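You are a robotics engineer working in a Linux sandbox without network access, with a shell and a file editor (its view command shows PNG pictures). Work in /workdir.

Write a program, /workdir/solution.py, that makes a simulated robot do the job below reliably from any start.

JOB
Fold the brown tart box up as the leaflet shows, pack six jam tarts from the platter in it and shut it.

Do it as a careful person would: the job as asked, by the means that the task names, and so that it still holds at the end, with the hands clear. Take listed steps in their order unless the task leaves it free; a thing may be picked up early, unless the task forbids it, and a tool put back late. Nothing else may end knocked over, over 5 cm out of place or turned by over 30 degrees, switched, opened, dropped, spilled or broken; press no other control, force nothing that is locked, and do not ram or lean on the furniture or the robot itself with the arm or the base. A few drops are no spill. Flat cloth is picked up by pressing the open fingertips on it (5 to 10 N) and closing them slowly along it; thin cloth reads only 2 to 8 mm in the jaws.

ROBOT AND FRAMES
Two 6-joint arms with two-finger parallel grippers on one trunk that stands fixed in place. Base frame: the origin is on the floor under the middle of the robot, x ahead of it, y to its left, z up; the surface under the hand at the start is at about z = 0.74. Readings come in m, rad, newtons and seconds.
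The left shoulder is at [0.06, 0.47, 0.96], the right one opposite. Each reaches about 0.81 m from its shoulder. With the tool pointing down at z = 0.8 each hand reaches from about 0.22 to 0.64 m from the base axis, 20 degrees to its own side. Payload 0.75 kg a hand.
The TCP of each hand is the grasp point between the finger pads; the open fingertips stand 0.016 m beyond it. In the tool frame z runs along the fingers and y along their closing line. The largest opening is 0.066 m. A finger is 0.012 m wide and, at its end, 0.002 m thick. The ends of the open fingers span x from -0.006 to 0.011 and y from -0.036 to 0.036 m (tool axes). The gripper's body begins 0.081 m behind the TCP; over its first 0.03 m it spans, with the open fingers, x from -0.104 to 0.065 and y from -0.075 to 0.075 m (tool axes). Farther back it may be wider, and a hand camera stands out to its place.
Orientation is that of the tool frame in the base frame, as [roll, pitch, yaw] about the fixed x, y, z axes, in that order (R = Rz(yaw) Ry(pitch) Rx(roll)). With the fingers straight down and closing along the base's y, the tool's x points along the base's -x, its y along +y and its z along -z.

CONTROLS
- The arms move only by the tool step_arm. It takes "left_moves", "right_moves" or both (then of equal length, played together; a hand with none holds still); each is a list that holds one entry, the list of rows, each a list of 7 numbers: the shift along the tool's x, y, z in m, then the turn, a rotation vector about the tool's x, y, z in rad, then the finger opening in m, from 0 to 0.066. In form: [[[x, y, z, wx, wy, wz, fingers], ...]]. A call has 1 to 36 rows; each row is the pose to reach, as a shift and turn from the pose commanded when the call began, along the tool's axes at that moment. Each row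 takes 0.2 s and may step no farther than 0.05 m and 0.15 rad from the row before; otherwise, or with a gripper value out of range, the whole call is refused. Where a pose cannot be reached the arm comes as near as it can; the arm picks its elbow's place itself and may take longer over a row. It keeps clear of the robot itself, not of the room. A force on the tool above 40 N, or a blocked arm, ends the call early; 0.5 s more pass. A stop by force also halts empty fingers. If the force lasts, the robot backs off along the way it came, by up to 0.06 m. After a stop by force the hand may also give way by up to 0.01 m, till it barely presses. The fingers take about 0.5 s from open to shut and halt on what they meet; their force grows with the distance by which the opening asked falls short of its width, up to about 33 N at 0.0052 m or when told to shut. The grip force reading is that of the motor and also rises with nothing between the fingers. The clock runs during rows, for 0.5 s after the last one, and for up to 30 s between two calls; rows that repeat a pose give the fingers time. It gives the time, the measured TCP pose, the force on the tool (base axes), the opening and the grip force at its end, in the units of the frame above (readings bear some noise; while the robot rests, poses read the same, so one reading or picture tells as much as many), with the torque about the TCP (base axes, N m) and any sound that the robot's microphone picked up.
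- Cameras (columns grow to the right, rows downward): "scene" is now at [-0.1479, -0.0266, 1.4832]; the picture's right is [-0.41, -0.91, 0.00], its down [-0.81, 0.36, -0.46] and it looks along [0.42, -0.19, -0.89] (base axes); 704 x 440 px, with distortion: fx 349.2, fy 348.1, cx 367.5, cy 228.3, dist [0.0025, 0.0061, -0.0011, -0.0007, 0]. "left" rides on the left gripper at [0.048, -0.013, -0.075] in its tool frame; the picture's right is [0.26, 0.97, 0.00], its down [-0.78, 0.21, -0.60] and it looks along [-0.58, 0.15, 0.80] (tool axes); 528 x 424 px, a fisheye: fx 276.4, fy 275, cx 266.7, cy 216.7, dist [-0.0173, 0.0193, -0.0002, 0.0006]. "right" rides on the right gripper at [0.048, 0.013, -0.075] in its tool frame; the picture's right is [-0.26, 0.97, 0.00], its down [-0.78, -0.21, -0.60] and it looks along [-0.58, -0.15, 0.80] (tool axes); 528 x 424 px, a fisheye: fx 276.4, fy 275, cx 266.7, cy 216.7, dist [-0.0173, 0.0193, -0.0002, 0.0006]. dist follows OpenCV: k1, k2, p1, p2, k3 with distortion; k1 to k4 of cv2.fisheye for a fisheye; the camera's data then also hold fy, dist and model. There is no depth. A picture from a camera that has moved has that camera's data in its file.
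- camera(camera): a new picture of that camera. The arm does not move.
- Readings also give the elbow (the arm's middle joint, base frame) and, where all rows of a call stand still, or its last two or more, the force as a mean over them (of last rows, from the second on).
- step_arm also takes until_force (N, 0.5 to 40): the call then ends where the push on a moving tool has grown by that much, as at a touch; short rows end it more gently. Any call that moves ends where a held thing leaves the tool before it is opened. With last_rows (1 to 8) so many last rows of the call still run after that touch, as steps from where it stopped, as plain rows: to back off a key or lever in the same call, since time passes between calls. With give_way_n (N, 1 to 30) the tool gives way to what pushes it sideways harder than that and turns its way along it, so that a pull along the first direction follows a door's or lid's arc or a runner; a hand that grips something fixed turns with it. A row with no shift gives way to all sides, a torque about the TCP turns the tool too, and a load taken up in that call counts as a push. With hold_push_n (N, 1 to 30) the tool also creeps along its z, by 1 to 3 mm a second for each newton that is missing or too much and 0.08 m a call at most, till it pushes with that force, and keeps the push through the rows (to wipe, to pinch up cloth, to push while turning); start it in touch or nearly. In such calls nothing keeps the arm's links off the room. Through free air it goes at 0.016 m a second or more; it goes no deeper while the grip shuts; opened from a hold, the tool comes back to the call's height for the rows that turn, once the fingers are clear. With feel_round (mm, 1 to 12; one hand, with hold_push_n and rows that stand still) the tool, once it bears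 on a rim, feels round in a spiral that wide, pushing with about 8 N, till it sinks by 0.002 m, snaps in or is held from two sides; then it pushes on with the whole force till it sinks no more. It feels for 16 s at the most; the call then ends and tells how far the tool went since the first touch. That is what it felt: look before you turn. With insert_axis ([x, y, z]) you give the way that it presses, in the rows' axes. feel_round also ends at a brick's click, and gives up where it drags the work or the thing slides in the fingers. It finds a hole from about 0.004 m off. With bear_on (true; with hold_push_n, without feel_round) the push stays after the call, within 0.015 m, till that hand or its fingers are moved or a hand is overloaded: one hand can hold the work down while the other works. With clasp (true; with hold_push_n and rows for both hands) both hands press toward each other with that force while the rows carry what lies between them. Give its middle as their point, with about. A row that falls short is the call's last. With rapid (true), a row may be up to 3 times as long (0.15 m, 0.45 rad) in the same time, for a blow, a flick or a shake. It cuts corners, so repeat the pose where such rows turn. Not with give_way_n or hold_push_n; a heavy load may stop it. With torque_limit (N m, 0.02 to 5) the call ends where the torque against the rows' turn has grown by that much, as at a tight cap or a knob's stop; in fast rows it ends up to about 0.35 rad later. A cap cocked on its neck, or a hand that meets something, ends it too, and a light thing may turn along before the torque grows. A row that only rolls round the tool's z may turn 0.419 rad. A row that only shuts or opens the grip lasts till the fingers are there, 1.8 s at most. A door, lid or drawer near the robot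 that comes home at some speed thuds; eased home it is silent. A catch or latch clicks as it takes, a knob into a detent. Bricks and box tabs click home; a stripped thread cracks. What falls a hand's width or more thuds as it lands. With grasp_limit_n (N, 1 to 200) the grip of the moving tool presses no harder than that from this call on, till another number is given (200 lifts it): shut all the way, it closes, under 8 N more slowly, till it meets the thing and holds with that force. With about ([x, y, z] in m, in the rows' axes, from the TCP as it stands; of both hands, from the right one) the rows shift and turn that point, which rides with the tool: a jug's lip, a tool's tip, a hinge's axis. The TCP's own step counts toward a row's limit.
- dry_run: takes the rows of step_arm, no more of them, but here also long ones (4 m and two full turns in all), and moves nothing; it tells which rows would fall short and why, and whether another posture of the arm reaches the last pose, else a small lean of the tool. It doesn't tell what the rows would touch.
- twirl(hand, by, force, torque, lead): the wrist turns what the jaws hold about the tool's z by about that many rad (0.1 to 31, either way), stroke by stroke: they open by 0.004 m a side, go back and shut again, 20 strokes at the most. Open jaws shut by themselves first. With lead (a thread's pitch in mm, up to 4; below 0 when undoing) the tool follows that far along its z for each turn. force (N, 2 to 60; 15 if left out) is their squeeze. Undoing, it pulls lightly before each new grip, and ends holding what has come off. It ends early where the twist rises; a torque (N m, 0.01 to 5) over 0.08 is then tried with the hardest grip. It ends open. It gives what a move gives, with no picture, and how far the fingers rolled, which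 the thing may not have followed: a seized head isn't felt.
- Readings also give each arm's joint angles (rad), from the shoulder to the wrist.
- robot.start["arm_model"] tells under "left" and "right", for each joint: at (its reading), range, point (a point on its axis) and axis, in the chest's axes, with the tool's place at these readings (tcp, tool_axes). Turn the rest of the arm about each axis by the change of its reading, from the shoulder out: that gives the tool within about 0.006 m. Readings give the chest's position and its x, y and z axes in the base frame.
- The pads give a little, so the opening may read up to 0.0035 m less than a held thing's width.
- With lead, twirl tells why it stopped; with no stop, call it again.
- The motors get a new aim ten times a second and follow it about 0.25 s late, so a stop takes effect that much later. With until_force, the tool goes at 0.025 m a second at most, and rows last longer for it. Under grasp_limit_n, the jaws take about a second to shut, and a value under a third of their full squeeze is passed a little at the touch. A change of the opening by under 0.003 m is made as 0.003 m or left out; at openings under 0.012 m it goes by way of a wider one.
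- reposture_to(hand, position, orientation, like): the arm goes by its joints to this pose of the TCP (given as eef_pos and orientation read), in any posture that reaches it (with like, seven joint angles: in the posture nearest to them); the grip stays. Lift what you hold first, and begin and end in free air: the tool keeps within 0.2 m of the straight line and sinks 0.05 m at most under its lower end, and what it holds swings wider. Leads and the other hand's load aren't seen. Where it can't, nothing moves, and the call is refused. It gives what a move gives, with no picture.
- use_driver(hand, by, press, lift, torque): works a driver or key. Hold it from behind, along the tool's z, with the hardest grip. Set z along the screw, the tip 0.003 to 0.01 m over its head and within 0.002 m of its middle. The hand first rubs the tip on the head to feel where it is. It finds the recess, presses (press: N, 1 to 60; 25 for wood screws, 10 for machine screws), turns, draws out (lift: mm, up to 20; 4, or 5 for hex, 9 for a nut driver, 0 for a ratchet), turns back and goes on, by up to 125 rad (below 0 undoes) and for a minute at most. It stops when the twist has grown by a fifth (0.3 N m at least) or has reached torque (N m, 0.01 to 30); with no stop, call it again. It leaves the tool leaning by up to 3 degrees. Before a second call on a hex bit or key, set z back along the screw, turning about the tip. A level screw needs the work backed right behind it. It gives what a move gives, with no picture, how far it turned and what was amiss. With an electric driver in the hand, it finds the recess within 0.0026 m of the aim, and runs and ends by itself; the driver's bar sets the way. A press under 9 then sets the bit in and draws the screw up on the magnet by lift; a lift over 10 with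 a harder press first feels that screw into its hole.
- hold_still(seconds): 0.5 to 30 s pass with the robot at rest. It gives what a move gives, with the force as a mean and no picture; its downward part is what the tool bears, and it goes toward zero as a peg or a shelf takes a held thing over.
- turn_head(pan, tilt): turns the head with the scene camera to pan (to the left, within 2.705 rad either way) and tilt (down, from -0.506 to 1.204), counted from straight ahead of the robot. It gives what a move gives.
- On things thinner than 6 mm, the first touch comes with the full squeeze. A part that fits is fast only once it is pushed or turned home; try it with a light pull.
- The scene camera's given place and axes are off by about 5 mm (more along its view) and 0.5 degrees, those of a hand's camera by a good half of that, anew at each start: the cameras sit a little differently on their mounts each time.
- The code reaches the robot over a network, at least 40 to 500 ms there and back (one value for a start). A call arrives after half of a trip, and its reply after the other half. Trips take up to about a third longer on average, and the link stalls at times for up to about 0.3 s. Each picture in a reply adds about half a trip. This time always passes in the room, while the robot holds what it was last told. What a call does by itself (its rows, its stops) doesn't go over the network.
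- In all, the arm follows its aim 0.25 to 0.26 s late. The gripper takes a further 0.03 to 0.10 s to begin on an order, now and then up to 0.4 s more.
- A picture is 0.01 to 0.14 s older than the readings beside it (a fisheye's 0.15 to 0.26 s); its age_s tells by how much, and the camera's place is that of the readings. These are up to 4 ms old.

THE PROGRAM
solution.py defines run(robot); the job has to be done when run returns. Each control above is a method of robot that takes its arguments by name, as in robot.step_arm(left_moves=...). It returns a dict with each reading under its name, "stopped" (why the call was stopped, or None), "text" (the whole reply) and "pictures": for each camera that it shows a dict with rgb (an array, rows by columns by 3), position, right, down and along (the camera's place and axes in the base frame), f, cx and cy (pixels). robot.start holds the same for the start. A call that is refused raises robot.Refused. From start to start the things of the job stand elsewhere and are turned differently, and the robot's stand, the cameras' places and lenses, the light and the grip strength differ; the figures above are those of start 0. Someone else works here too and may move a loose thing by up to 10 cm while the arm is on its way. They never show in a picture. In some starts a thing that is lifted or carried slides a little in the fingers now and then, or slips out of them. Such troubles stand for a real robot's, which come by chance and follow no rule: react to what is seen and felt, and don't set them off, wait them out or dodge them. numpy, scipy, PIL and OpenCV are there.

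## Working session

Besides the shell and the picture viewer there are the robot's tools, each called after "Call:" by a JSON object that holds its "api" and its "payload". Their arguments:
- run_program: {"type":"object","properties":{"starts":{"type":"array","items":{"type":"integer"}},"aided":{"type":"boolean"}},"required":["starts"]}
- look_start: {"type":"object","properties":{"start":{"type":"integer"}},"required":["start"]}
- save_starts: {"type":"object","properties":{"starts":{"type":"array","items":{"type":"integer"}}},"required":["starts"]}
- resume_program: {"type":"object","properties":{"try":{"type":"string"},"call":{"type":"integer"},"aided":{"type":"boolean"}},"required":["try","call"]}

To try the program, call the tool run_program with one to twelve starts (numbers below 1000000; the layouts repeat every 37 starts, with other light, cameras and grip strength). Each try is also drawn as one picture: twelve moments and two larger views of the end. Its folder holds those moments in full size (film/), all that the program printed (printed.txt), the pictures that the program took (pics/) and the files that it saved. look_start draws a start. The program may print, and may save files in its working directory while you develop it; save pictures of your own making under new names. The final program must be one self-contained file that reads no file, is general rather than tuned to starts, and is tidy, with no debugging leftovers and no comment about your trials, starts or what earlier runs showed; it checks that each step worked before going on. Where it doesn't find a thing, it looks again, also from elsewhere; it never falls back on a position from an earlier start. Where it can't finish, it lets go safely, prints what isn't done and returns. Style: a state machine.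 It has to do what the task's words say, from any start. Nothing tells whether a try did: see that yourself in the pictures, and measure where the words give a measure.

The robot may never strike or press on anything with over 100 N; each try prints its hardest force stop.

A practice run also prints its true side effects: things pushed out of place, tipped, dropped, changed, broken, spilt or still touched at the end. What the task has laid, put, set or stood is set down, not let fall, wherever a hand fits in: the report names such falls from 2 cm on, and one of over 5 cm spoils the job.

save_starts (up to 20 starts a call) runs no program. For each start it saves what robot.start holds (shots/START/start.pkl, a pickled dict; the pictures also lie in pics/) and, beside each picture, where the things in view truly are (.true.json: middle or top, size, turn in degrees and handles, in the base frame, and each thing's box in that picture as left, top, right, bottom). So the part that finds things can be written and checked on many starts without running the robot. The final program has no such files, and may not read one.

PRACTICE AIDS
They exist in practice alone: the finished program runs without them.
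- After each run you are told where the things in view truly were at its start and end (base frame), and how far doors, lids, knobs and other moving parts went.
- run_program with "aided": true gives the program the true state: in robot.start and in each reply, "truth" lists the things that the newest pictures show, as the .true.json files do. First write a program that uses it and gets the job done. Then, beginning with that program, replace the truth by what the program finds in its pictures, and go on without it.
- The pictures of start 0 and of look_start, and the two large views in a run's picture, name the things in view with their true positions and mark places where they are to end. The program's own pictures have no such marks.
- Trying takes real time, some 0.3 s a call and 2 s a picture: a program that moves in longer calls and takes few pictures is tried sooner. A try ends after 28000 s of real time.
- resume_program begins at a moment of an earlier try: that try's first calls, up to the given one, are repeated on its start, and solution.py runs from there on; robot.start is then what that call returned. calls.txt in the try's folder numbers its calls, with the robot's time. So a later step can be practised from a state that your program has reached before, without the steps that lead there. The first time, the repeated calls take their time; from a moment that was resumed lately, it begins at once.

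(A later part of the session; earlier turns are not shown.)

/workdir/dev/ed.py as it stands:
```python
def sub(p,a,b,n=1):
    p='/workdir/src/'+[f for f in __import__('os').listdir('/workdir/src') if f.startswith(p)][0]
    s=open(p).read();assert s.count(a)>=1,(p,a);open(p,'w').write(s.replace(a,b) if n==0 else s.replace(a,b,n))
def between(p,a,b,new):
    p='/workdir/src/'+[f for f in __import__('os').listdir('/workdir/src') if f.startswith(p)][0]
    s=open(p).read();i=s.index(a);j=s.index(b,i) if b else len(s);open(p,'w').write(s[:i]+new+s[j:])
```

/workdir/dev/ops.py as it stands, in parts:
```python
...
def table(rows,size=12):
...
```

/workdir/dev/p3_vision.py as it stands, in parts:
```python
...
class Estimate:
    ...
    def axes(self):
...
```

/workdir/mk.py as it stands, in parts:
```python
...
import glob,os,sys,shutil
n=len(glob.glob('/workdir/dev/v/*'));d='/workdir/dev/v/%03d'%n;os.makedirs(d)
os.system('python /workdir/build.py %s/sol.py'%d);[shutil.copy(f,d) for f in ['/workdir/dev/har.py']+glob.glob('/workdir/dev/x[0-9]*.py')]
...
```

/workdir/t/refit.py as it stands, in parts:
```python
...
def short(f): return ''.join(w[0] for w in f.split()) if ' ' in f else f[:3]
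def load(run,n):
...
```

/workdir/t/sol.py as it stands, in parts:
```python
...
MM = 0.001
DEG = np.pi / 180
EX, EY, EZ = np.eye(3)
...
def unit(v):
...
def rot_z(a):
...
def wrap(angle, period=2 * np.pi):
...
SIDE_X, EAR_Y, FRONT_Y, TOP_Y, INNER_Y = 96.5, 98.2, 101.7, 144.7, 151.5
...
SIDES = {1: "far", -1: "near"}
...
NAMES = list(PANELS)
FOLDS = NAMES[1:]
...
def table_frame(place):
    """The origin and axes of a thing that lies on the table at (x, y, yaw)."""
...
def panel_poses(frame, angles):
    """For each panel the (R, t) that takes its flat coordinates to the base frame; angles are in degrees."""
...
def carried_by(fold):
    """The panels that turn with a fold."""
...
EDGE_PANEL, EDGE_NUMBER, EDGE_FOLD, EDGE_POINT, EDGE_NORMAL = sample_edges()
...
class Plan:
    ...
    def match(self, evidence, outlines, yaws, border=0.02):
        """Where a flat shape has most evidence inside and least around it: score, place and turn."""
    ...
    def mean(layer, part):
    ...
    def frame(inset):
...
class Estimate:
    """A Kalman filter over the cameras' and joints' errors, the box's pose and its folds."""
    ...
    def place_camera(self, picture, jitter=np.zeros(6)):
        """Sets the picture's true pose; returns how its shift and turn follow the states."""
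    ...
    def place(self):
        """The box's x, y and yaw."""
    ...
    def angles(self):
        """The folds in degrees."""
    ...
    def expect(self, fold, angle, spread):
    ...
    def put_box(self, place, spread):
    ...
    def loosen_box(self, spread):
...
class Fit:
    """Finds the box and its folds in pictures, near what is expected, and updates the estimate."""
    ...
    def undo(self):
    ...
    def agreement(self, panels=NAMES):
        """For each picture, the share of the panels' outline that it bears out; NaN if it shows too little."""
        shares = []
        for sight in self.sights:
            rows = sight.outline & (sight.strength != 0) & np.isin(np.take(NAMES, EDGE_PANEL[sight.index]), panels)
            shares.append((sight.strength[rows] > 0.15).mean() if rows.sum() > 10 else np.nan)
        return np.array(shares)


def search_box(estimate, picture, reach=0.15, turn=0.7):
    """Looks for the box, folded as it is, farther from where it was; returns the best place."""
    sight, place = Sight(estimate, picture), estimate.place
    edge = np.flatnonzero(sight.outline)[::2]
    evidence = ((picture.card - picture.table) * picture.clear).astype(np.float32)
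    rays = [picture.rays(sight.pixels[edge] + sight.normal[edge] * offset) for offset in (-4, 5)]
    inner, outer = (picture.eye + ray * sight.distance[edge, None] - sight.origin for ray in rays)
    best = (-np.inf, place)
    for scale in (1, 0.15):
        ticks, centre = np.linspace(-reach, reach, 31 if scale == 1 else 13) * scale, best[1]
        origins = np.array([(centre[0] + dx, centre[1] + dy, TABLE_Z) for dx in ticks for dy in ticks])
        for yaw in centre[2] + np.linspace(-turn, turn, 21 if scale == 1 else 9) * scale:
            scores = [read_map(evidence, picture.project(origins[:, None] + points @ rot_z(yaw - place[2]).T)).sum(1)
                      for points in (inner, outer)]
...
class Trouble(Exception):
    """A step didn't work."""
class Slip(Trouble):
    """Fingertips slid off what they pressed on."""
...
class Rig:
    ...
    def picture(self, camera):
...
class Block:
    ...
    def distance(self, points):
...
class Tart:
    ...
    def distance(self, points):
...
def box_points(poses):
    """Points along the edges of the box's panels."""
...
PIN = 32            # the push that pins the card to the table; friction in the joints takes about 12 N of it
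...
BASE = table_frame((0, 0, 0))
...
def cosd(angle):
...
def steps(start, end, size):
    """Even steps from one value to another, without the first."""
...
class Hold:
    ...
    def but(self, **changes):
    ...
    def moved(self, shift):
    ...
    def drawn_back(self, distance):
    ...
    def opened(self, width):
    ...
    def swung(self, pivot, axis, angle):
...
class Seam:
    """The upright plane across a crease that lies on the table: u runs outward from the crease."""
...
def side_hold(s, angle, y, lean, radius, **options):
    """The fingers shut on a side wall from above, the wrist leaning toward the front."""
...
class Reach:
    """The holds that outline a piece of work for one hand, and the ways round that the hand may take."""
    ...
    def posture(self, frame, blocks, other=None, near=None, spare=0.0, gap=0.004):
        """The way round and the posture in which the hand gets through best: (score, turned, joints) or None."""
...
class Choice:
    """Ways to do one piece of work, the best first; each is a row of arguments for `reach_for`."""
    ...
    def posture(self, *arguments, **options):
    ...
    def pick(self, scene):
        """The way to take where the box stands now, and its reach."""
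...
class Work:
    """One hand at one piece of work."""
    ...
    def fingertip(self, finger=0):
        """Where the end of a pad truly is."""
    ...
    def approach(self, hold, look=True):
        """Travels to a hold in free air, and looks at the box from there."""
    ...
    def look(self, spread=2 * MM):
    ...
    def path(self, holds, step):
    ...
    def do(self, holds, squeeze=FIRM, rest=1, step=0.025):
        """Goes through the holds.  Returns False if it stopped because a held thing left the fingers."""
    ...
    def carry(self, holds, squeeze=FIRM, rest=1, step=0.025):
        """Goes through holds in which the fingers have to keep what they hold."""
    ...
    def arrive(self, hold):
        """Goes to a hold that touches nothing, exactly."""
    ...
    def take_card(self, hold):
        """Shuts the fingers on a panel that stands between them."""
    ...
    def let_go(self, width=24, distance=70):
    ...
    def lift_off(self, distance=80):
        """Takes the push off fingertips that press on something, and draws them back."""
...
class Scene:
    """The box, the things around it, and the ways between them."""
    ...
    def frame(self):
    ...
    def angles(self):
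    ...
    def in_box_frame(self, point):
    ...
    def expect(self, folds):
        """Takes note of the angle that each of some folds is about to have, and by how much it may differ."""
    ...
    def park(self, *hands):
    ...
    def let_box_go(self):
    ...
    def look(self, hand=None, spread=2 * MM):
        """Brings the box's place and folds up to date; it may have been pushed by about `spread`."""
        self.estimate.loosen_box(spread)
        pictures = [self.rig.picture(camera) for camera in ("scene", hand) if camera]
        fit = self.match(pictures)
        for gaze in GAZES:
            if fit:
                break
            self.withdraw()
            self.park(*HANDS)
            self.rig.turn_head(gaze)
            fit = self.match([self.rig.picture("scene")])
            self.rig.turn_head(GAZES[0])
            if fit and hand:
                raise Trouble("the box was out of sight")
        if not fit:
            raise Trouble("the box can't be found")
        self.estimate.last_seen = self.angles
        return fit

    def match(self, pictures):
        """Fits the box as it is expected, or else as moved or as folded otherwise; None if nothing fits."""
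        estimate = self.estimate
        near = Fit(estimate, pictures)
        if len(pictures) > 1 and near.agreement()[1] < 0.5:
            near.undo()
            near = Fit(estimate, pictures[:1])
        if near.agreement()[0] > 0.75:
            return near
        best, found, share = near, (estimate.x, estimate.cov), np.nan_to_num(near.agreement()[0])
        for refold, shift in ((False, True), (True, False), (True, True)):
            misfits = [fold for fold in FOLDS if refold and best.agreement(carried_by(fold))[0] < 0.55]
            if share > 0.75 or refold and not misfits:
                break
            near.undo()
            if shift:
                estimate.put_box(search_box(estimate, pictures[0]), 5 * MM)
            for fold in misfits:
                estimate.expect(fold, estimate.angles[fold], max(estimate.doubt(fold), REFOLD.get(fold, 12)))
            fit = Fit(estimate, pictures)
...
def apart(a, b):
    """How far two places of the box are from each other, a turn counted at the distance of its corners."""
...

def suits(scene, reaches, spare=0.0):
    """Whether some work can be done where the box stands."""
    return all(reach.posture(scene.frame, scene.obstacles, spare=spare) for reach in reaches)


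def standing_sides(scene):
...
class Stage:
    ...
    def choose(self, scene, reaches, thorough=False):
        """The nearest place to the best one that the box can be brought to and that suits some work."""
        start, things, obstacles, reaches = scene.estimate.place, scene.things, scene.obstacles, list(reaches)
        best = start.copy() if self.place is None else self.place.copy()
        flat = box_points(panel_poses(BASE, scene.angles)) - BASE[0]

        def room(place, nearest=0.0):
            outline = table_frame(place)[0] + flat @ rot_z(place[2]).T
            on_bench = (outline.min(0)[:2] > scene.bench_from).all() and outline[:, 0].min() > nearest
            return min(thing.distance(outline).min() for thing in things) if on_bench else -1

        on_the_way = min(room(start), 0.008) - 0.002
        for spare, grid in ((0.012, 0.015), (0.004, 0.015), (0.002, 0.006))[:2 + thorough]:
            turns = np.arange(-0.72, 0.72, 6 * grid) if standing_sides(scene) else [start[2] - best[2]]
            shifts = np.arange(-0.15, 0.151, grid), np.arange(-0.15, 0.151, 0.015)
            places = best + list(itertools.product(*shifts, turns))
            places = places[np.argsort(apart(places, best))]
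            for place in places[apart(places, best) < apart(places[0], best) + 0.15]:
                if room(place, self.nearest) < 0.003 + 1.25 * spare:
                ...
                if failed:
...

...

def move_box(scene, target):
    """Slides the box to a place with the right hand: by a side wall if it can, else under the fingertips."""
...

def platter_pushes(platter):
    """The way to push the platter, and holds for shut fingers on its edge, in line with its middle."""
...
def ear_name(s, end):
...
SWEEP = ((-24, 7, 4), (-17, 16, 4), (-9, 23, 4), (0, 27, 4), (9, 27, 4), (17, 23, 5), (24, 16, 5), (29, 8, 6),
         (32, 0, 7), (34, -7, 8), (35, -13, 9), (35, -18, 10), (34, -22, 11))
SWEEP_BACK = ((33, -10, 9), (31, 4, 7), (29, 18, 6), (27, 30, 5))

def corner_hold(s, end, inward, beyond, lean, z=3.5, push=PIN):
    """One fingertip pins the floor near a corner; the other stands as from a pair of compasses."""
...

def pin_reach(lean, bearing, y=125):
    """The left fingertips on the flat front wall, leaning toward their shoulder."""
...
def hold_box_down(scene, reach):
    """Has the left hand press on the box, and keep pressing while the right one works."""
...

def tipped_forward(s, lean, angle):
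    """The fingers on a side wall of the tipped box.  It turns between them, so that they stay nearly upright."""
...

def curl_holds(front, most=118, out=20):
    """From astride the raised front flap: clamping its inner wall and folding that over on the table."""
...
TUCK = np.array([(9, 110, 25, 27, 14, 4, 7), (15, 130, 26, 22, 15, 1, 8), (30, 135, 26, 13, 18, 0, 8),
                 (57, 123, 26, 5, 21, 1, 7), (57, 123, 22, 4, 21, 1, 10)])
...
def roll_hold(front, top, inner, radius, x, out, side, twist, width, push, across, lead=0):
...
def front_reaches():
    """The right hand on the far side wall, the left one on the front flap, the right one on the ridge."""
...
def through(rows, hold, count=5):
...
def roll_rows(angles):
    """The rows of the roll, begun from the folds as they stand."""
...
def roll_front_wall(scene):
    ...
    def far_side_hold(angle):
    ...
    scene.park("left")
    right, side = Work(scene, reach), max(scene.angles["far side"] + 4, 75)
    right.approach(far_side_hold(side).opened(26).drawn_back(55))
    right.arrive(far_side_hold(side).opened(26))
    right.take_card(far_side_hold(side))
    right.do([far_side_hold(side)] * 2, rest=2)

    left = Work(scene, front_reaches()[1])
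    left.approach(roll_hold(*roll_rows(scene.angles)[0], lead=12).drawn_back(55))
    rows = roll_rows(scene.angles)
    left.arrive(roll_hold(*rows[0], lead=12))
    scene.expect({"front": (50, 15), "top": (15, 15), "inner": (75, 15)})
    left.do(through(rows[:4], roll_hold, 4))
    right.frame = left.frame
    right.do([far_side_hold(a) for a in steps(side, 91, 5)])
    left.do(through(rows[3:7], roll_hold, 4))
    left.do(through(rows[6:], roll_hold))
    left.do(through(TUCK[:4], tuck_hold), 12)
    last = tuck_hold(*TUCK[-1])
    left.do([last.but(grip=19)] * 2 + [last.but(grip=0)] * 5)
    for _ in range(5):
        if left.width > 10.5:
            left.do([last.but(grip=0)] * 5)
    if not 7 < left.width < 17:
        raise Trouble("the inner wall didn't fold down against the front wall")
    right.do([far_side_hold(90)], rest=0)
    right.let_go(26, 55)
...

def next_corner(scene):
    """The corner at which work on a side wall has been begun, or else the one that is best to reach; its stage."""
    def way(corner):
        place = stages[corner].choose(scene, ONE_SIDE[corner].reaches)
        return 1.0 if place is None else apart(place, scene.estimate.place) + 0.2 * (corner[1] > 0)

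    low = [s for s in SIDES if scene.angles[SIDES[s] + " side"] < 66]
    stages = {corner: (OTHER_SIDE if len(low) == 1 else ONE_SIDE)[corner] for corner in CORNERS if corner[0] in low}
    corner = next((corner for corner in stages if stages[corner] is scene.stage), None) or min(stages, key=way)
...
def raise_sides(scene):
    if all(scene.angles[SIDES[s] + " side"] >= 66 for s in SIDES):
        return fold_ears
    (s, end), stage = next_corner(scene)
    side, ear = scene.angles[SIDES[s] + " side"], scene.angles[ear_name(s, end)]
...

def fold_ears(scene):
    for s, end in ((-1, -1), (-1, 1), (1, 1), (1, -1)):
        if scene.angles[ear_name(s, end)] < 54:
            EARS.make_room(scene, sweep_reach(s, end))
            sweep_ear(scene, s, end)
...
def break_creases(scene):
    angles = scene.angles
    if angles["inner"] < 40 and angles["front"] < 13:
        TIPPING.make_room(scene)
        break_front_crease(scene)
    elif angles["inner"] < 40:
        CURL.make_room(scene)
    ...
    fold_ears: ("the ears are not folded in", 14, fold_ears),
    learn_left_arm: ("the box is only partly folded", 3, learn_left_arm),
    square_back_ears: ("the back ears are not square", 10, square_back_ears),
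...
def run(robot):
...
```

```bash
cd /workdir; python - <<'E'
import sys;sys.path.insert(0,'/workdir/dev')
from ed import *
# A: review
sub('e','''        return np.array(shares)

''','''        return np.array(shares)

    def support(self, panel):
        """The share of a panel's cut edges that is borne out, in the picture that agrees least; NaN if unseen."""
        shares = []
        for sight in self.sights:
            rows = (EDGE_PANEL[sight.index] == NAMES.index(panel)) & (sight.strength != 0)
            rows &= sight.outline if sight.picture.camera == "scene" else ~sight.crease
            shares += [(sight.strength[rows] > 0.15).mean()] * int(rows.sum() >= 8)
        return min(shares, default=np.nan)

    @property
    def score(self):
        return sum(sight.strength @ sight.weight for sight in self.sights)

''')
sub('i','''            if fit and hand:
                raise Trouble("the box was out of sight")
        if not fit:
            raise Trouble("the box can't be found")
        self.estimate.last_seen = self.angles
        return fit
''','''            if fit and hand:
                raise Trouble("the box was out of sight")
        if not fit:
            raise Trouble("the box can't be found")
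        fit = self.review(fit)
        for fold, doubt in doubts.items():
            if len(fit.pictures) == 1 and doubt > 4:        # the scene camera alone doesn't settle a fold
                self.expect({fold: (self.angles[fold], 0.8 * doubt)})
        self.estimate.last_seen = self.angles
        return fit

    def review(self, fit):
        """Looks over the whole range of each fold whose panel the pictures don't bear out."""
        estimate = self.estimate
        for fold in FOLDS:
            if fit.support(fold) < 0.3:
                found, angle = (estimate.x, estimate.cov), estimate.angles[fold]
                fit.undo()
                estimate.expect(fold, angle, 22)
                other = Fit(estimate, fit.pictures)
                if other.support(fold) > 0.55 and other.score > fit.score + 2:
                    fit = other
                else:
                    estimate.x, estimate.cov = found
        return fit
''')
sub('i','''        self.estimate.loosen_box(spread)
''','''        self.estimate.loosen_box(spread)
        doubts = {fold: self.estimate.doubt(fold) for fold in FOLDS}
''')
E
cat > t/review.py <<'E'
from refit import *
def one(run):
    out=[];d='/workdir/runs/'+run
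    ns=sorted({int(os.path.basename(f)[1:5]) for f in glob.glob(d+'/rec/f*.pkl')})
    for n in ns:
        try: f,pics=load(run,n)
        except Exception as ex: continue
        if n<45: continue
        sc=Scene.__new__(Scene);e=sc.estimate=Estimate();e.x,e.cov=(a.copy() for a in f['prior'])
        for p in pics: e.place_camera(p)
        fit=sc.match(pics)
        if not fit: continue
        A=e.angles;low=[k for k in FOLDS if fit.support(k)<0.3];s0=fit.score;f2=sc.review(fit);B=e.angles;T=f['T']
        ch=[k for k in FOLDS if abs(A[k]-B[k])>3];bad=[k for k in FOLDS if k in T and abs(B[k]-T[k])>9]
        if ch or bad: print(run[9:],n,''.join(p.camera[0] for p in fit.pictures),'low',[short(k) for k in low],'gain %.0f'%(f2.score-s0),*['%s %.0f>%.0f/%s'%(short(k),A[k],B[k],'%.0f'%T[k] if k in T else '?') for k in FOLDS if k in ch+bad],flush=True)
        out.append(len(low))
    return out
if __name__=='__main__':
    from multiprocessing import Pool
    with Pool(2) as P: R=sum(P.map(one,sys.argv[1:],1),[])
    print(len(R),np.mean(R))
E
cd t; time OMP_NUM_THREADS=1 python review.py 147_start2 147_start19 147_start10 147_start13 147_start4 147_start8 | sed "s/'//g"
```

```text
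2 240 s low [] gain 0 ns 68>68/59 nbe 2>2/56
2 243 sr low [ns, nbe] gain 11 ns 69>86/59 nbe 2>1/56
2 251 s low [] gain 0 ns 67>67/56 nbe 3>3/60
2 254 sr low [ns, nbe] gain 0 ns 67>67/56 nbe 2>2/60
2 260 sr low [nbe] gain 0 ns 65>65/54
2 277 sr low [ns, nfe] gain 15 ns 64>54/54
2 286 sr low [fro, ns, nfe] gain 63 ns 64>29/30 nfe 62>-1/-2
19 297 sr low [] gain 0 nfe 65>65/50
19 300 sr low [nfe] gain 9 nfe 65>51/50
2 289 sr low [fro, fbe, ns] gain 17 ns 64>26/30 nfe 62>62/-2
19 306 sr low [fla, nfe] gain 8 nfe 65>51/50
2 298 sr low [fbe, ns] gain 12 ns 64>26/30 nfe 62>62/-1
19 309 sr low [fla, nfe] gain 9 nfe 65>51/50
2 301 sr low [ns] gain 12 ns 65>26/?
2 310 sr low [ns] gain 11 ns 65>27/30
19 319 sr low [fla, nfe] gain 0 nfe 65>65/50
19 322 sr low [nfe] gain 10 nfe 65>51/50
2 315 sl low [ns, nfe] gain 45 ns 65>28/30 nfe 59>-2/-1
19 328 sr low [nfe] gain 0 nfe 65>65/50
2 318 sl low [ns, nfe, nbe] gain 60 ns 65>29/30 nfe 59>7/-1
19 331 sr low [fla, nfe] gain 0 nfe 65>65/50
2 321 s low [ns] gain 12 ns 65>27/30 nfe 59>59/-1
19 337 sr low [nfe] gain 0 nfe 65>65/50
2 330 sr low [fro, ns, nfe] gain 0 ns 65>65/30 nfe 59>59/-1
19 341 sr low [nfe] gain 10 nfe 65>51/50
19 348 sr low [nfe] gain 11 nfe 65>49/50
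19 352 sr low [] gain 0 nfe 65>65/50
19 362 sr low [] gain 0 nfe 65>65/50
2 335 sr low [fro, ns, nfe, nbe] gain 59 ns 64>30/30 nfe 59>-1/-1
19 365 sr low [nfe] gain 0 nfe 65>65/50
19 375 sr low [nfe] gain 0 nfe 65>65/55
2 338 sr low [fro, ns, nfe] gain 0 ns 65>65/30 nfe 59>59/-1
19 378 sr low [nfe] gain 0 nfe 65>65/55
2 345 sr low [fro, ns, nfe, nbe] gain 42 ns 66>29/30 nfe 59>1/-1 nbe 87>59/58
2 360 sr low [ns] gain 59 ns 65>30/? nfe 59>-1/?
2 363 s low [ns] gain 8 ns 65>26/30 nfe 59>59/-1 nbe 87>86/58
2 373 s low [ns] gain 11 ns 65>26/30 nfe 59>59/-1 nbe 87>86/58
2 376 s low [ns] gain 8 ns 65>26/30 nfe 59>59/-1 nbe 87>86/58
19 473 s low [] gain 0 inn 64>64/45 ns 70>70/54
2 386 s low [ns] gain 12 ns 65>26/30 nfe 59>59/-1 nbe 86>87/58
2 390 sr low [ns, nfe] gain 38 ns 66>28/30 nfe 60>-1/-1 nbe 86>86/58
2 398 s low [ns] gain 12 ns 66>25/30 nfe 60>60/-1 nbe 86>86/58
2 401 sr low [ns, nfe] gain 38 ns 66>28/30 nfe 60>-1/-1 nbe 86>86/58
19 513 sr low [] gain 0 top 61>61/50
2 410 s low [ns] gain 12 ns 66>25/30 nfe 60>60/-1 nbe 86>86/58
2 413 sr low [ns, nfe] gain 0 ns 66>66/30 nfe 61>61/-1 nbe 86>86/58
2 423 s low [ns] gain 12 ns 66>25/30 nfe 61>61/-1 nbe 86>86/58
2 426 sr low [ns, nfe] gain 39 ns 65>28/30 nfe 60>-1/-1 nbe 86>86/58
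2 435 s low [ns] gain 12 ns 65>25/30 nfe 60>60/-1 nbe 86>86/58
2 439 s low [ns] gain 8 ns 65>25/30 nfe 60>60/-1 nbe 86>86/58
2 447 s low [ns] gain 12 ns 65>25/30 nfe 60>60/-1 nbe 86>86/58
2 450 s low [ns] gain 8 ns 65>25/30 nfe 60>60/-1 nbe 86>86/58
2 457 s low [ns] gain 12 ns 65>25/30 nfe 60>60/-1 nbe 86>86/58
2 460 s low [ns] gain 8 ns 65>25/30 nfe 60>60/-1 nbe 86>86/58
2 470 s low [ns] gain 12 ns 65>25/30 nfe 60>60/-1 nbe 86>86/58
2 473 s low [ns] gain 8 ns 65>25/30 nfe 60>60/-1 nbe 86>86/58
2 483 s low [ns] gain 12 ns 65>25/30 nfe 60>60/-1 nbe 86>86/58
2 486 s low [ns] gain 9 ns 65>26/30 nfe 60>60/-1 nbe 86>86/58
2 496 s low [ns] gain 12 ns 65>26/30 nfe 60>60/-1 nbe 86>86/58
2 499 s low [ns] gain 8 ns 65>26/30 nfe 60>60/-1 nbe 86>86/58
2 507 s low [ns] gain 12 ns 65>26/30 nfe 60>60/-1 nbe 86>86/58
2 510 s low [ns] gain 9 ns 65>26/30 nfe 60>60/-1 nbe 86>86/58
2 519 s low [ns] gain 12 ns 65>26/30 nfe 60>60/-1 nbe 86>86/58
2 522 s low [ns] gain 9 ns 65>26/30 nfe 60>60/-1 nbe 86>86/58
2 532 s low [ns] gain 12 ns 65>26/30 nfe 60>60/-1 nbe 86>86/58
10 211 s low [] gain 0 nbe -0>-0/60
10 214 sr low [ns, nbe] gain 30 ns 71>68/66 nbe -0>59/60
10 294 sr low [nbe] gain 4 nbe 85>95/86
10 401 sr low [nbe] gain 4 nbe 85>114/?
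10 410 sr low [nbe] gain 3 nbe 85>114/?
13 405 s low [inn, ffe] gain 0 fro 32>32/44 inn 65>65/42 ns 69>69/57
13 420 sl low [] gain 0 top -10>-10/2 inn 56>56/42 ns 68>68/57
13 463 sr low [inn] gain 12 inn 93>105/96
13 485 sr low [fw, ns] gain 4 fw 0>-4/0
4 92 sr low [fro, nbe, nw] gain 5 nbe 0>37/?
4 95 sr low [nbe, nw] gain 4 nbe 0>37/0
4 106 sr low [fro, nbe, nw] gain 4 nbe 0>34/?
8 274 sr low [fla, nfe] gain 0 nfe 63>63/49
8 277 sr low [fla, nfe] gain 0 nfe 63>63/49
8 284 sr low [fla, nfe] gain 0 nfe 63>63/49
8 287 sr low [fla, nfe] gain 0 nfe 63>63/49
8 293 sr low [fla, nfe] gain 11 nfe 63>50/49
4 343 sr low [] gain 0 top 61>61/49
8 296 sr low [fla, fw, nfe] gain 11 nfe 63>50/49
4 369 sr low [inn, nbe] gain 12 inn 93>106/99 nbe 88>113/?
8 305 sr low [fla, nfe] gain 11 nfe 63>50/49
4 377 sr low [nbe] gain 4 nbe 88>116/?
8 308 sr low [fla, fw, nfe] gain 0 nfe 63>63/49
8 318 sr low [fla, nfe] gain 10 nfe 63>50/49
8 321 sr low [fla, nfe] gain 10 nfe 63>50/49
8 331 sr low [fla, nfe] gain 0 nfe 63>63/49
8 334 sr low [fla, nfe] gain 0 nfe 63>63/49
8 344 sr low [fla, nfe] gain 0 nfe 63>63/49
8 347 sr low [fla, nfe] gain 0 nfe 63>63/49
8 357 sr low [fla, nfe] gain 10 nfe 63>50/49
8 361 sr low [nfe] gain 11 nfe 63>50/49
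8 368 sr low [nfe] gain 13 nfe 63>49/49
8 372 sr low [fla, nfe] gain 0 nfe 63>63/49
8 379 sr low [fla, nfe] gain 0 nfe 63>63/49
8 382 sr low [fla, nfe] gain 0 nfe 63>63/49
8 392 sr low [fla, nfe] gain 0 nfe 63>63/49
8 395 sr low [fla, nfe] gain 0 nfe 63>63/49
8 402 sr low [fla, nfe] gain 10 nfe 63>50/49
8 405 sr low [fla, fw, nfe] gain 0 nfe 63>63/49
8 411 sr low [fla, nfe] gain 9 nfe 63>50/49
8 414 sr low [fla, nfe] gain 10 nfe 63>50/49
8 424 sr low [fla, nfe] gain 11 nfe 63>50/49
8 427 sr low [fla, nfe] gain 10 nfe 63>50/49
8 437 sr low [fla, nfe] gain 0 nfe 63>63/49
479 0.5511482254697286/workdir/t/sol.py:771: RuntimeWarning: Mean of empty slice.
  shares += [(sight.strength[rows] > 0.15).mean()] * int(rows.sum() >= 8)
numpy/_core/_methods.py:144: RuntimeWarning: invalid value encountered in scalar divide
  ret = ret.dtype.type(ret / rcount)
/workdir/t/sol.py:771: RuntimeWarning: Mean of empty slice.
  shares += [(sight.strength[rows] > 0.15).mean()] * int(rows.sum() >= 8)
numpy/_core/_methods.py:144: RuntimeWarning: invalid value encountered in scalar divide
  ret = ret.dtype.type(ret / rcount)

real	5m8.102s
user	9m1.528s
sys	0m22.319s
```

```bash
cd /workdir; python - <<'E'
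import sys;sys.path.insert(0,'/workdir/dev')
from ed import *
sub('e','''            shares += [(sight.strength[rows] > 0.15).mean()] * int(rows.sum() >= 8)
''','''            if rows.sum() >= 8:
                shares.append((sight.strength[rows] > 0.15).mean())
''')
sub('i','''                found, angle = (estimate.x, estimate.cov), estimate.angles[fold]
                fit.undo()
                estimate.expect(fold, angle, 22)
                other = Fit(estimate, fit.pictures)
                if other.support(fold) > 0.55 and other.score > fit.score + 2:
''','''                found, angles = (estimate.x, estimate.cov), estimate.angles
                fit.undo()
                self.expect({name: (angles[name], 22) for name in carried_by(fold) if fit.support(name) < 0.3})
                other = Fit(estimate, fit.pictures)
                if other.support(fold) > 0.45 and other.score > fit.score + 7:
''')
E
cd t; python ../build.py /workdir/t/sol.py; (OMP_NUM_THREADS=1 python review.py 147_start2 147_start19 147_start10 147_start13 147_start4 147_start7 147_start11 147_start12 147_start34 146_start1 > /tmp/review.txt 2>&1 &) ; sleep 8; cd ..; python - <<'E'
import sys;sys.path.insert(0,'/workdir/dev')
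from ed import *
# C: sweep adapts to a low side wall
between('k','def corner_hold','def pin_reach','''def corner_hold(s, end, inward, beyond, lean, z=3.5, push=PIN, out=0.0):
    """One fingertip pins the floor near a corner; the other stands as from a pair of compasses.

    Both keep farther `out` while the second is outside a side wall that stands low."""
    span = np.array([-s * (inward - 30 + out * np.interp(inward, (-20, 15), (0, 1))), end * (beyond + 30), 0.0])
    seam = Seam(s * (SIDE_X - 30 + out), end * (EAR_Y - 30), unit(span))
    return seam.hold(0, z, lean, min(66, np.linalg.norm(span)), push=push)


def sweep_reach(s, end):
    return Reach("right", [corner_hold(s, end, *SWEEP[0], z=80)] + [corner_hold(s, end, *key) for key in SWEEP[::3]])


def sweep_ear(scene, s, end):
    """Sweeps an ear round its hinge into the box."""
    def hold(key, z=3.5, push=0):
        return corner_hold(s, end, *key, z, push, np.clip(43.5 * cosd(scene.angles[side]) - 16, 0, 12))

    work, side = Work(scene, sweep_reach(s, end)), SIDES[s] + " side"
    work.approach(hold(SWEEP[0], 80))
    work.arrive(hold(SWEEP[0], 8))
    scene.expect({ear_name(s, end): (62, 12), side: (scene.angles[side], 4)})
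    work.do([hold(SWEEP[0], 4)] + [hold(key, push=PIN - 2) for key in SWEEP[:1] + SWEEP + SWEEP[-1:] * 3]
            + [hold(key, push=PIN / 2) for key in SWEEP_BACK], rest=0)
    work.do([hold(SWEEP_BACK[-1], z) for z in (6, 80)], rest=2)
    scene.look("right", 5 * MM)


''')
# tipping grip follows the wall's angle
between('k','def tipped_forward','def curl_holds','''def tipped_forward(s, lean, angle, side=76):
    """The fingers on a side wall of the tipped box.  It turns between them, so that they stay nearly upright."""
    hold = side_hold(s, side, -40, np.interp(angle, (0, 50), (lean, -30)), 27).swung((0, FRONT_Y, 1.5), -EX, angle)
    return hold.moved(10 * hold.axes[:, 2])


def front_crease_reach(s, lean):
    first = tipped_forward(s, lean, 0).opened(28)
    return Reach("right", [first.drawn_back(50), first] + [tipped_forward(s, lean, a) for a in (26, 52)])


FRONT_CREASE = Choice(front_crease_reach, ((-1, 5), (-1, -8), (1, -10), (1, -25)))
PIN_CREASE = Choice(pin_reach, [(lean, bearing, 118) for bearing in (112, 97) for lean in (28, 35, 42)])


def break_front_crease(scene, most=52):
    """Tips the box up by a side wall while the front wall is held down, so that this then stands off the table."""
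    hold_box_down(scene, PIN_CREASE.pick(scene)[1])
    (s, lean), reach = FRONT_CREASE.pick(scene)
    work, side = Work(scene, reach), SIDES[s] + " side"
    first = tipped_forward(s, lean, 0, min(76, scene.angles[side] + 8))
    work.approach(first.opened(28).drawn_back(50))
    work.arrive(first.opened(28))
    work.take_card(first)
    scene.expect({"front": (20, 9), "top": (2, 3), side: (scene.angles[side], 3),
                  **{ear_name(k, 1): (scene.angles[ear_name(k, 1)], 4) for k in SIDES}})
    work.carry([tipped_forward(s, lean, a) for a in [*steps(0, most, 4), most, *steps(most, 24, 5)]], 14)
    scene.let_box_go()
    work.carry([tipped_forward(s, lean, a) for a in steps(24, 0, 4)] + [first], 14)
    work.let_go(28, 50)
    scene.park("left")
    scene.look("right", 6 * MM)


''')
# E: roll
between('l','''    right, side = Work(scene, reach), max(''','''    left.do(through(TUCK[:4]''','''    right, side = Work(scene, reach), max(scene.angles["far side"] + 4, 75)
    first = far_side_hold(min(side, scene.angles["far side"] + 8))
    right.approach(first.opened(26).drawn_back(55))
    right.arrive(first.opened(26))
    right.take_card(first)
    right.do([far_side_hold(side)] * 2, rest=2)

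    left = Work(scene, front_reaches()[1])
    left.approach(roll_hold(*roll_rows(scene.angles)[0], lead=12).drawn_back(55))
    rows = roll_rows(scene.angles)
    left.arrive(roll_hold(*rows[0], lead=12))
    scene.expect({"front": (50, 15), "top": (15, 15), "inner": (70, 18), "near side": (scene.angles["near side"], 6),
                  **{ear_name(s, 1): (scene.angles[ear_name(s, 1)] + 4, 6) for s in SIDES}})
    left.do(through(rows[:4], roll_hold, 4))
    right.frame = left.frame
    right.do([far_side_hold(a) for a in steps(side, 91, 5)])
    lag = 0.0       # how much farther in the hand is sent, so that its fingertip stays well on the inner wall
    for part, count in ((rows[3:6], 4), (rows[5:7], 4), (rows[6:9], 5), (rows[8:], 5)):
        holds = through(part, roll_hold, count)
        left.do([hold.moved(-lag * EY) for hold in holds])
        miss = left.fingertip() - holds[-1].middle
        if miss[2] < -8:
            raise Slip("the left hand slid off the inner wall")
        lag = np.clip(lag + miss[1] + 2, 0, 7)
''')
# D: move_box
between('j','def move_box','def platter_pushes','''def sliding(hold, start, target):
    """The holds that take the box from one place to another."""
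    shift = np.r_[target[:2] - start[:2], 0] @ rot_z(start[2]) / MM
    turn = wrap(target[2] - start[2]) / DEG
    count = int(max(np.linalg.norm(shift) / 15, abs(turn) / 3.5)) + 2
    return [hold.swung(np.zeros(3), EZ, turn * t).moved(shift * t) for t in np.linspace(0, 1, count)]


def sliding_reach(scene, holds, start, target):
    """The reach of the first of some holds by which the right hand can slide the box, or None."""
    reaches = [Reach("right", [first.drawn_back(60), first, last, last.drawn_back(60)])
               for first, *_, last in (sliding(hold, start, target) for hold in holds)]
    return next((reach for spare in (0.01, 0.002) for reach in reaches
                 if reach.posture(table_frame(start), scene.obstacles, spare=spare)), None)


def wall_holds(scene):
    return [side_hold(s, min(scene.angles[SIDES[s] + " side"] + bent, 92), y, lean, 20).opened(26 + bent)
            for bent in (0, 10, 20) for s in standing_sides(scene)
            for y, lean in ((-10, 0), (-30, -18), (10, 18), (-35, -35), (45, 0))]


FLOOR_HOLDS = [Hold((0, y, 3.5), -EZ, closing, 60) for y in (0, -50) for closing in (EX, EY)]


def slide_box(scene, target, by_wall):
    """Slides the box with the right hand: by a side wall, or under the fingertips, which can't turn it."""
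    start = scene.estimate.place
    target = target if by_wall else np.r_[target[:2], start[2]]
    reach = sliding_reach(scene, wall_holds(scene) if by_wall else FLOOR_HOLDS, start, target)
    if reach is None:
        raise Trouble("the box can't be reached to move it")
    work, hold = Work(scene, reach), reach.holds[1]
    work.approach(reach.holds[0])
    start, cargo = scene.estimate.place, [scene.in_box_frame(spot) * MM for spot in scene.tarts if scene.holds(spot)]
    scene.tarts = [spot for spot in scene.tarts if not scene.holds(spot)]
    if by_wall:
        way = sliding(hold.but(width=3, grip=0), start, target)
        work.arrive(hold)
        work.take_card(way[0])
        scene.estimate.put_box(target, 6 * MM)
        work.carry(way)
        work.let_go(hold.width, 60)
    else:
        way = sliding(hold, start, np.r_[target[:2], start[2]])
        push = 7 * unit(way[-1].middle - way[0].middle) - 23 * EZ
        work.arrive(hold.drawn_back(5))
        scene.estimate.put_box(target, 10 * MM)
        work.do([hold.but(push=12 * -EZ)] + [hold.but(push=push) for hold in way[:1] + way + way[-1:]], rest=0)
        work.lift_off(100)
    scene.look("right")
    scene.tarts += [scene.frame[0] + scene.frame[1] @ spot for spot in cargo]


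def move_box(scene, target):
    """Brings the box to a place; where a side wall can't be held all the way, it is turned nearer to the robot."""
    scene.park("left")
    start, walls, room = scene.estimate.place, wall_holds(scene), room_for_box(scene)
    if sliding_reach(scene, walls, start, target):
        return slide_box(scene, target, by_wall=True)
    if walls and abs(wrap(target[2] - start[2])) > 3 * DEG:
        for shift in itertools.product(-np.arange(0, 0.13, 0.02), (0, 0.02, -0.02), [0]):
            spot, turned = start + shift, np.r_[(start + shift)[:2], target[2]]
            if min(room(spot), room(turned)) > min(room(start), 0.008) - 0.002 \\
                    and sliding_reach(scene, walls, spot, turned):
                if np.any(shift):
                    slide_box(scene, spot, by_wall=False)
                slide_box(scene, turned, by_wall=True)
                break
    if apart(np.r_[target[:2], scene.estimate.place[2]], scene.estimate.place) > 0.003:
        slide_box(scene, target, by_wall=False)


''')
sub('j','''        start, things, obstacles, reaches = scene.estimate.place, scene.things, scene.obstacles, list(reaches)
        best = start.copy() if self.place is None else self.place.copy()
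        flat = box_points(panel_poses(BASE, scene.angles)) - BASE[0]

        def room(place, nearest=0.0):
            outline = table_frame(place)[0] + flat @ rot_z(place[2]).T
            on_bench = (outline.min(0)[:2] > scene.bench_from).all() and outline[:, 0].min() > nearest
            return min(thing.distance(outline).min() for thing in things) if on_bench else -1

''','''        start, room, obstacles, reaches = scene.estimate.place, room_for_box(scene), scene.obstacles, list(reaches)
        best = start.copy() if self.place is None else self.place.copy()
''')
sub('j','''def suits(scene''','''def room_for_box(scene):
    """A function that tells how far the box would be from the things at a place; below 0 if off the bench."""
    flat, things = box_points(panel_poses(BASE, scene.angles)) - BASE[0], scene.things

    def room(place, nearest=0.0):
        outline = table_frame(place)[0] + flat @ rot_z(place[2]).T
        on_bench = (outline.min(0)[:2] > scene.bench_from).all() and outline[:, 0].min() > nearest
        return min(thing.distance(outline).min() for thing in things) if on_bench else -1

    return room


def suits(scene''')
# F, G
sub('o','''        return 1.0 if place is None else apart(place, scene.estimate.place) + 0.2 * (corner[1] > 0)
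''','''        folded = scene.angles[ear_name(*corner)] > 40
        return 1.0 if place is None else apart(place, scene.estimate.place) + 0.2 * (corner[1] > 0) + 0.5 * folded
''')
sub('o','''    if all(scene.angles[SIDES[s] + " side"] >= 66 for s in SIDES):
        return fold_ears
''','''    if not low_sides(scene):
        return fold_ears
''')
sub('o','''    low = [s for s in SIDES if scene.angles[SIDES[s] + " side"] < 66]
''','''    low = low_sides(scene)
''')
sub('o','''def next_corner(scene):''','''def low_sides(scene):
    """The side walls that have yet to be raised; less will do once an ear that is folded in hinders the work."""
    return [s for s in SIDES if scene.angles[SIDES[s] + " side"]
            < (48 if max(scene.angles[ear_name(s, end)] for end in (1, -1)) > 40 else 66)]


def next_corner(scene):''')
sub('o','''def fold_ears(scene):
''','''def fold_ears(scene):
    if any(scene.angles[SIDES[s] + " side"] < 58 for s in low_sides(scene)):
        return raise_sides
''')
sub('o','''    angles = scene.angles
    if angles["inner"] < 40 and angles["front"] < 13:
''','''    angles = scene.angles
    if min(angles[ear_name(s, 1)] for s in SIDES) < 45:
        return fold_ears
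    if angles["inner"] < 40 and angles["front"] < 13:
''')
sub('o','''learn_left_arm: ("the box is only partly folded", 3,''','''learn_left_arm: ("the box is only partly folded", 5,''')
E
sed -n 1,110p src/m_lid.py
```

```text
# ---------------------------------------------------------------- the lid's wings and flap

RAISED = {"back": 25, "lid": -2}        # about how the lid stands once its crease is broken


def brace_reach(lean=26):
    """The left fingertips, wide apart, on the front wall's top."""
    point = (-20, 100.5 - 5.15 * cosd(lean), 46 + 5.15 * sind(lean))
    hold = Hold(point, (0, -sind(lean), -cosd(lean)), EX, 64, push=PIN)
    return Reach("left", [hold.drawn_back(70), hold], ways=(-1,))


def held_fold(panel, point, along, angles, stages):
    """Holds that grip a panel as it stands and carry it through stages of the folds."""
    holds = [on_panel(panel, angles, point, along)]
    for stage in stages:
        total = sum(abs(stage[fold] - angles.get(fold, 0)) for fold in stage)
        for t in [*steps(0, 1, 6 / max(total, 6)), 1]:
            part = {fold: (1 - t) * angles.get(fold, 0) + t * stage[fold] for fold in stage}
            holds.append(on_panel(panel, {**angles, **part}, point, along))
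        angles = {**angles, **stage}
    return holds


def wing_twist(s):
    """Folding a wing in the air, from its end, far enough for it to be hemmed."""
    wing = SIDES[s] + " wing"
    return lambda angles: held_fold(wing, (s * (WING_X + 26), -310, 0), (-sind(10), cosd(10), 0), angles,
                                    [{"back": 45, wing: 10}, {wing: 114}, {wing: 57, "back": angles["back"]}])


def flap_fold(angles):
    """Folding the flap only so far that it will still press on the front wall and keep the lid shut."""
    return held_fold("flap", (20, -355, 0), EY, angles,
                     [{"flap": 40}, {"back": 10, "flap": 75}, {"flap": 102}, {"flap": 56, "back": 14}])


def lid_lift(angles):
    """Raising the lid by its far wing, so that it stands off the table."""
    return held_fold("far wing", (WING_X + 20, -255, 0), (-cosd(50), sind(50), 0), angles, [{"back": 88}, {"back": 24}])


def held_reach(holds):
    first = holds[0].opened(28)
    return Reach("right", [first.drawn_back(50), first] + holds[4::5])


def fold_by_grip(scene, holds_for, results):
    """Grips a panel of the lid, carries it through its holds and lets go; `results` are the folds to expect."""
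    work = Work(scene, held_reach(holds_for(scene.angles)))
    work.approach(holds_for(scene.angles)[0].opened(28).drawn_back(50))
    holds = holds_for(scene.angles)
    work.arrive(holds[0].opened(28))
    work.take_card(holds[0])
    scene.expect(results)
    work.carry(holds[1:])
    work.let_go(28, 55)
    scene.look("right", 3 * MM)


def hem_hold(s, angle, push=PIN, z=3.5, extra=0):
    """One fingertip pins the lid, the other presses the wing over."""
    skew = -20 * (s > 0)
    tip, edge = (radius * heading(angle) + 1.5 * heading(angle - 90) + (40, -1.5) for radius in (25, 35.5))
    lean = min(np.arctan2(tip[1], tip[0]) / DEG, np.interp(angle, (70, 120), (4, 36)))
    width = (edge if angle < 90 + lean else tip) @ heading(lean)
    hold = Seam(s * WING_X, -255, s * EX).hold(-40, z + 5 * abs(sind(skew)), lean, min(66, width + extra), push=push)
    return hold.swung(hold.middle, hold.axes[:, 1], skew)


def hem_reach(s):
    return Reach("right", [hem_hold(s, 57, 0, 110, 9), hem_hold(s, 57, extra=9), hem_hold(s, 120), hem_hold(s, 174)])


def hem_wing(scene, s, most):
    """Presses a wing nearly flat onto the lid, so that it stays square and finds its way into the tray."""
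    wing = SIDES[s] + " wing"
    work = Work(scene, hem_reach(s))
    work.approach(hem_hold(s, scene.angles[wing], 0, 110, 9))
    angle = min(scene.angles[wing], 85)
    work.do([hem_hold(s, angle, 0, 8, 9)], step=0.012)
    scene.expect({"back": (1, 4), "lid": (0, 2)})
    work.do([hem_hold(s, angle, 0, 4, 9)] + [hem_hold(s, angle, extra=9)] * 2
            + [hem_hold(s, a) for a in steps(angle, most, 4)], rest=2)
    scene.expect({wing: (90, 9)})
    work.do([hem_hold(s, a) for a in steps(most, 85, 7)]
            + [hem_hold(s, 85, push, z, 9) for push, z in ((PIN / 2, 3.5), (0, 6), (0, 100))], rest=2)
    scene.look("right", 3 * MM)


LID_REACHES = ([brace_reach(), held_reach(flap_fold(RAISED)), held_reach(lid_lift({"far wing": 92}))]
               + [reach for s in SIDES for reach in (held_reach(wing_twist(s)(RAISED)), hem_reach(s))])

# ---------------------------------------------------------------- shutting the lid
# `swing` is the lid's whole turn from flat: 90 when upright and 180 when shut.

CLEAR_OF_FLAP = 40      # how far the left hand leans out for the flap to pass it


def lid_frame(swing, bent=0):
    """The lid's hinge, the way along the lid and its outer face's normal; the back wall rises first."""
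    back = min(swing - bent, 90)
    return (np.array([0, BACK_Y - 43.4 * cosd(back), 1.5 + 43.4 * sind(back)]),
            np.array([0, -cosd(swing), sind(swing)]), np.array([0, -sind(swing), -cosd(swing)]))


def behind_lid(swing, gap=0, bent=0):
    """The right fingertips pushing the lid from behind; its own hinge may be bent already."""
    (hinge, along, normal), dip = lid_frame(swing, bent), np.interp(swing, (20, 180), (38, 85))
    radius, x = np.interp(swing, (110, 150), (168, 130)), np.interp(swing, (90, 150), (0, 40))
```

```bash
cd /workdir && python build.py /tmp/sol.py && wc -l /tmp/sol.py && awk 'length>120{print FILENAME": "FNR": "length}' src/*.py; cat /tmp/review.txt | tail -60; ps aux | grep python | head
```

```text
2967 /tmp/sol.py
2 240 s low [] gain 0 ns 68>68/59 nbe 2>2/56
2 243 sr low ['ns', 'nbe'] gain 8 ns 69>86/59 nbe 2>-0/56
2 251 s low [] gain 0 ns 67>67/56 nbe 3>3/60
2 254 sr low ['ns', 'nbe'] gain 0 ns 67>67/56 nbe 2>2/60
2 260 sr low ['nbe'] gain 0 ns 65>65/54
2 277 sr low ['ns', 'nfe'] gain 13 ns 64>54/54
2 286 sr low ['fro', 'ns', 'nfe'] gain 63 ns 64>29/30 nfe 62>-1/-2
agent    19686  0.0  0.0   4320  2660 ?        S    06:21   0:00 grep python
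```

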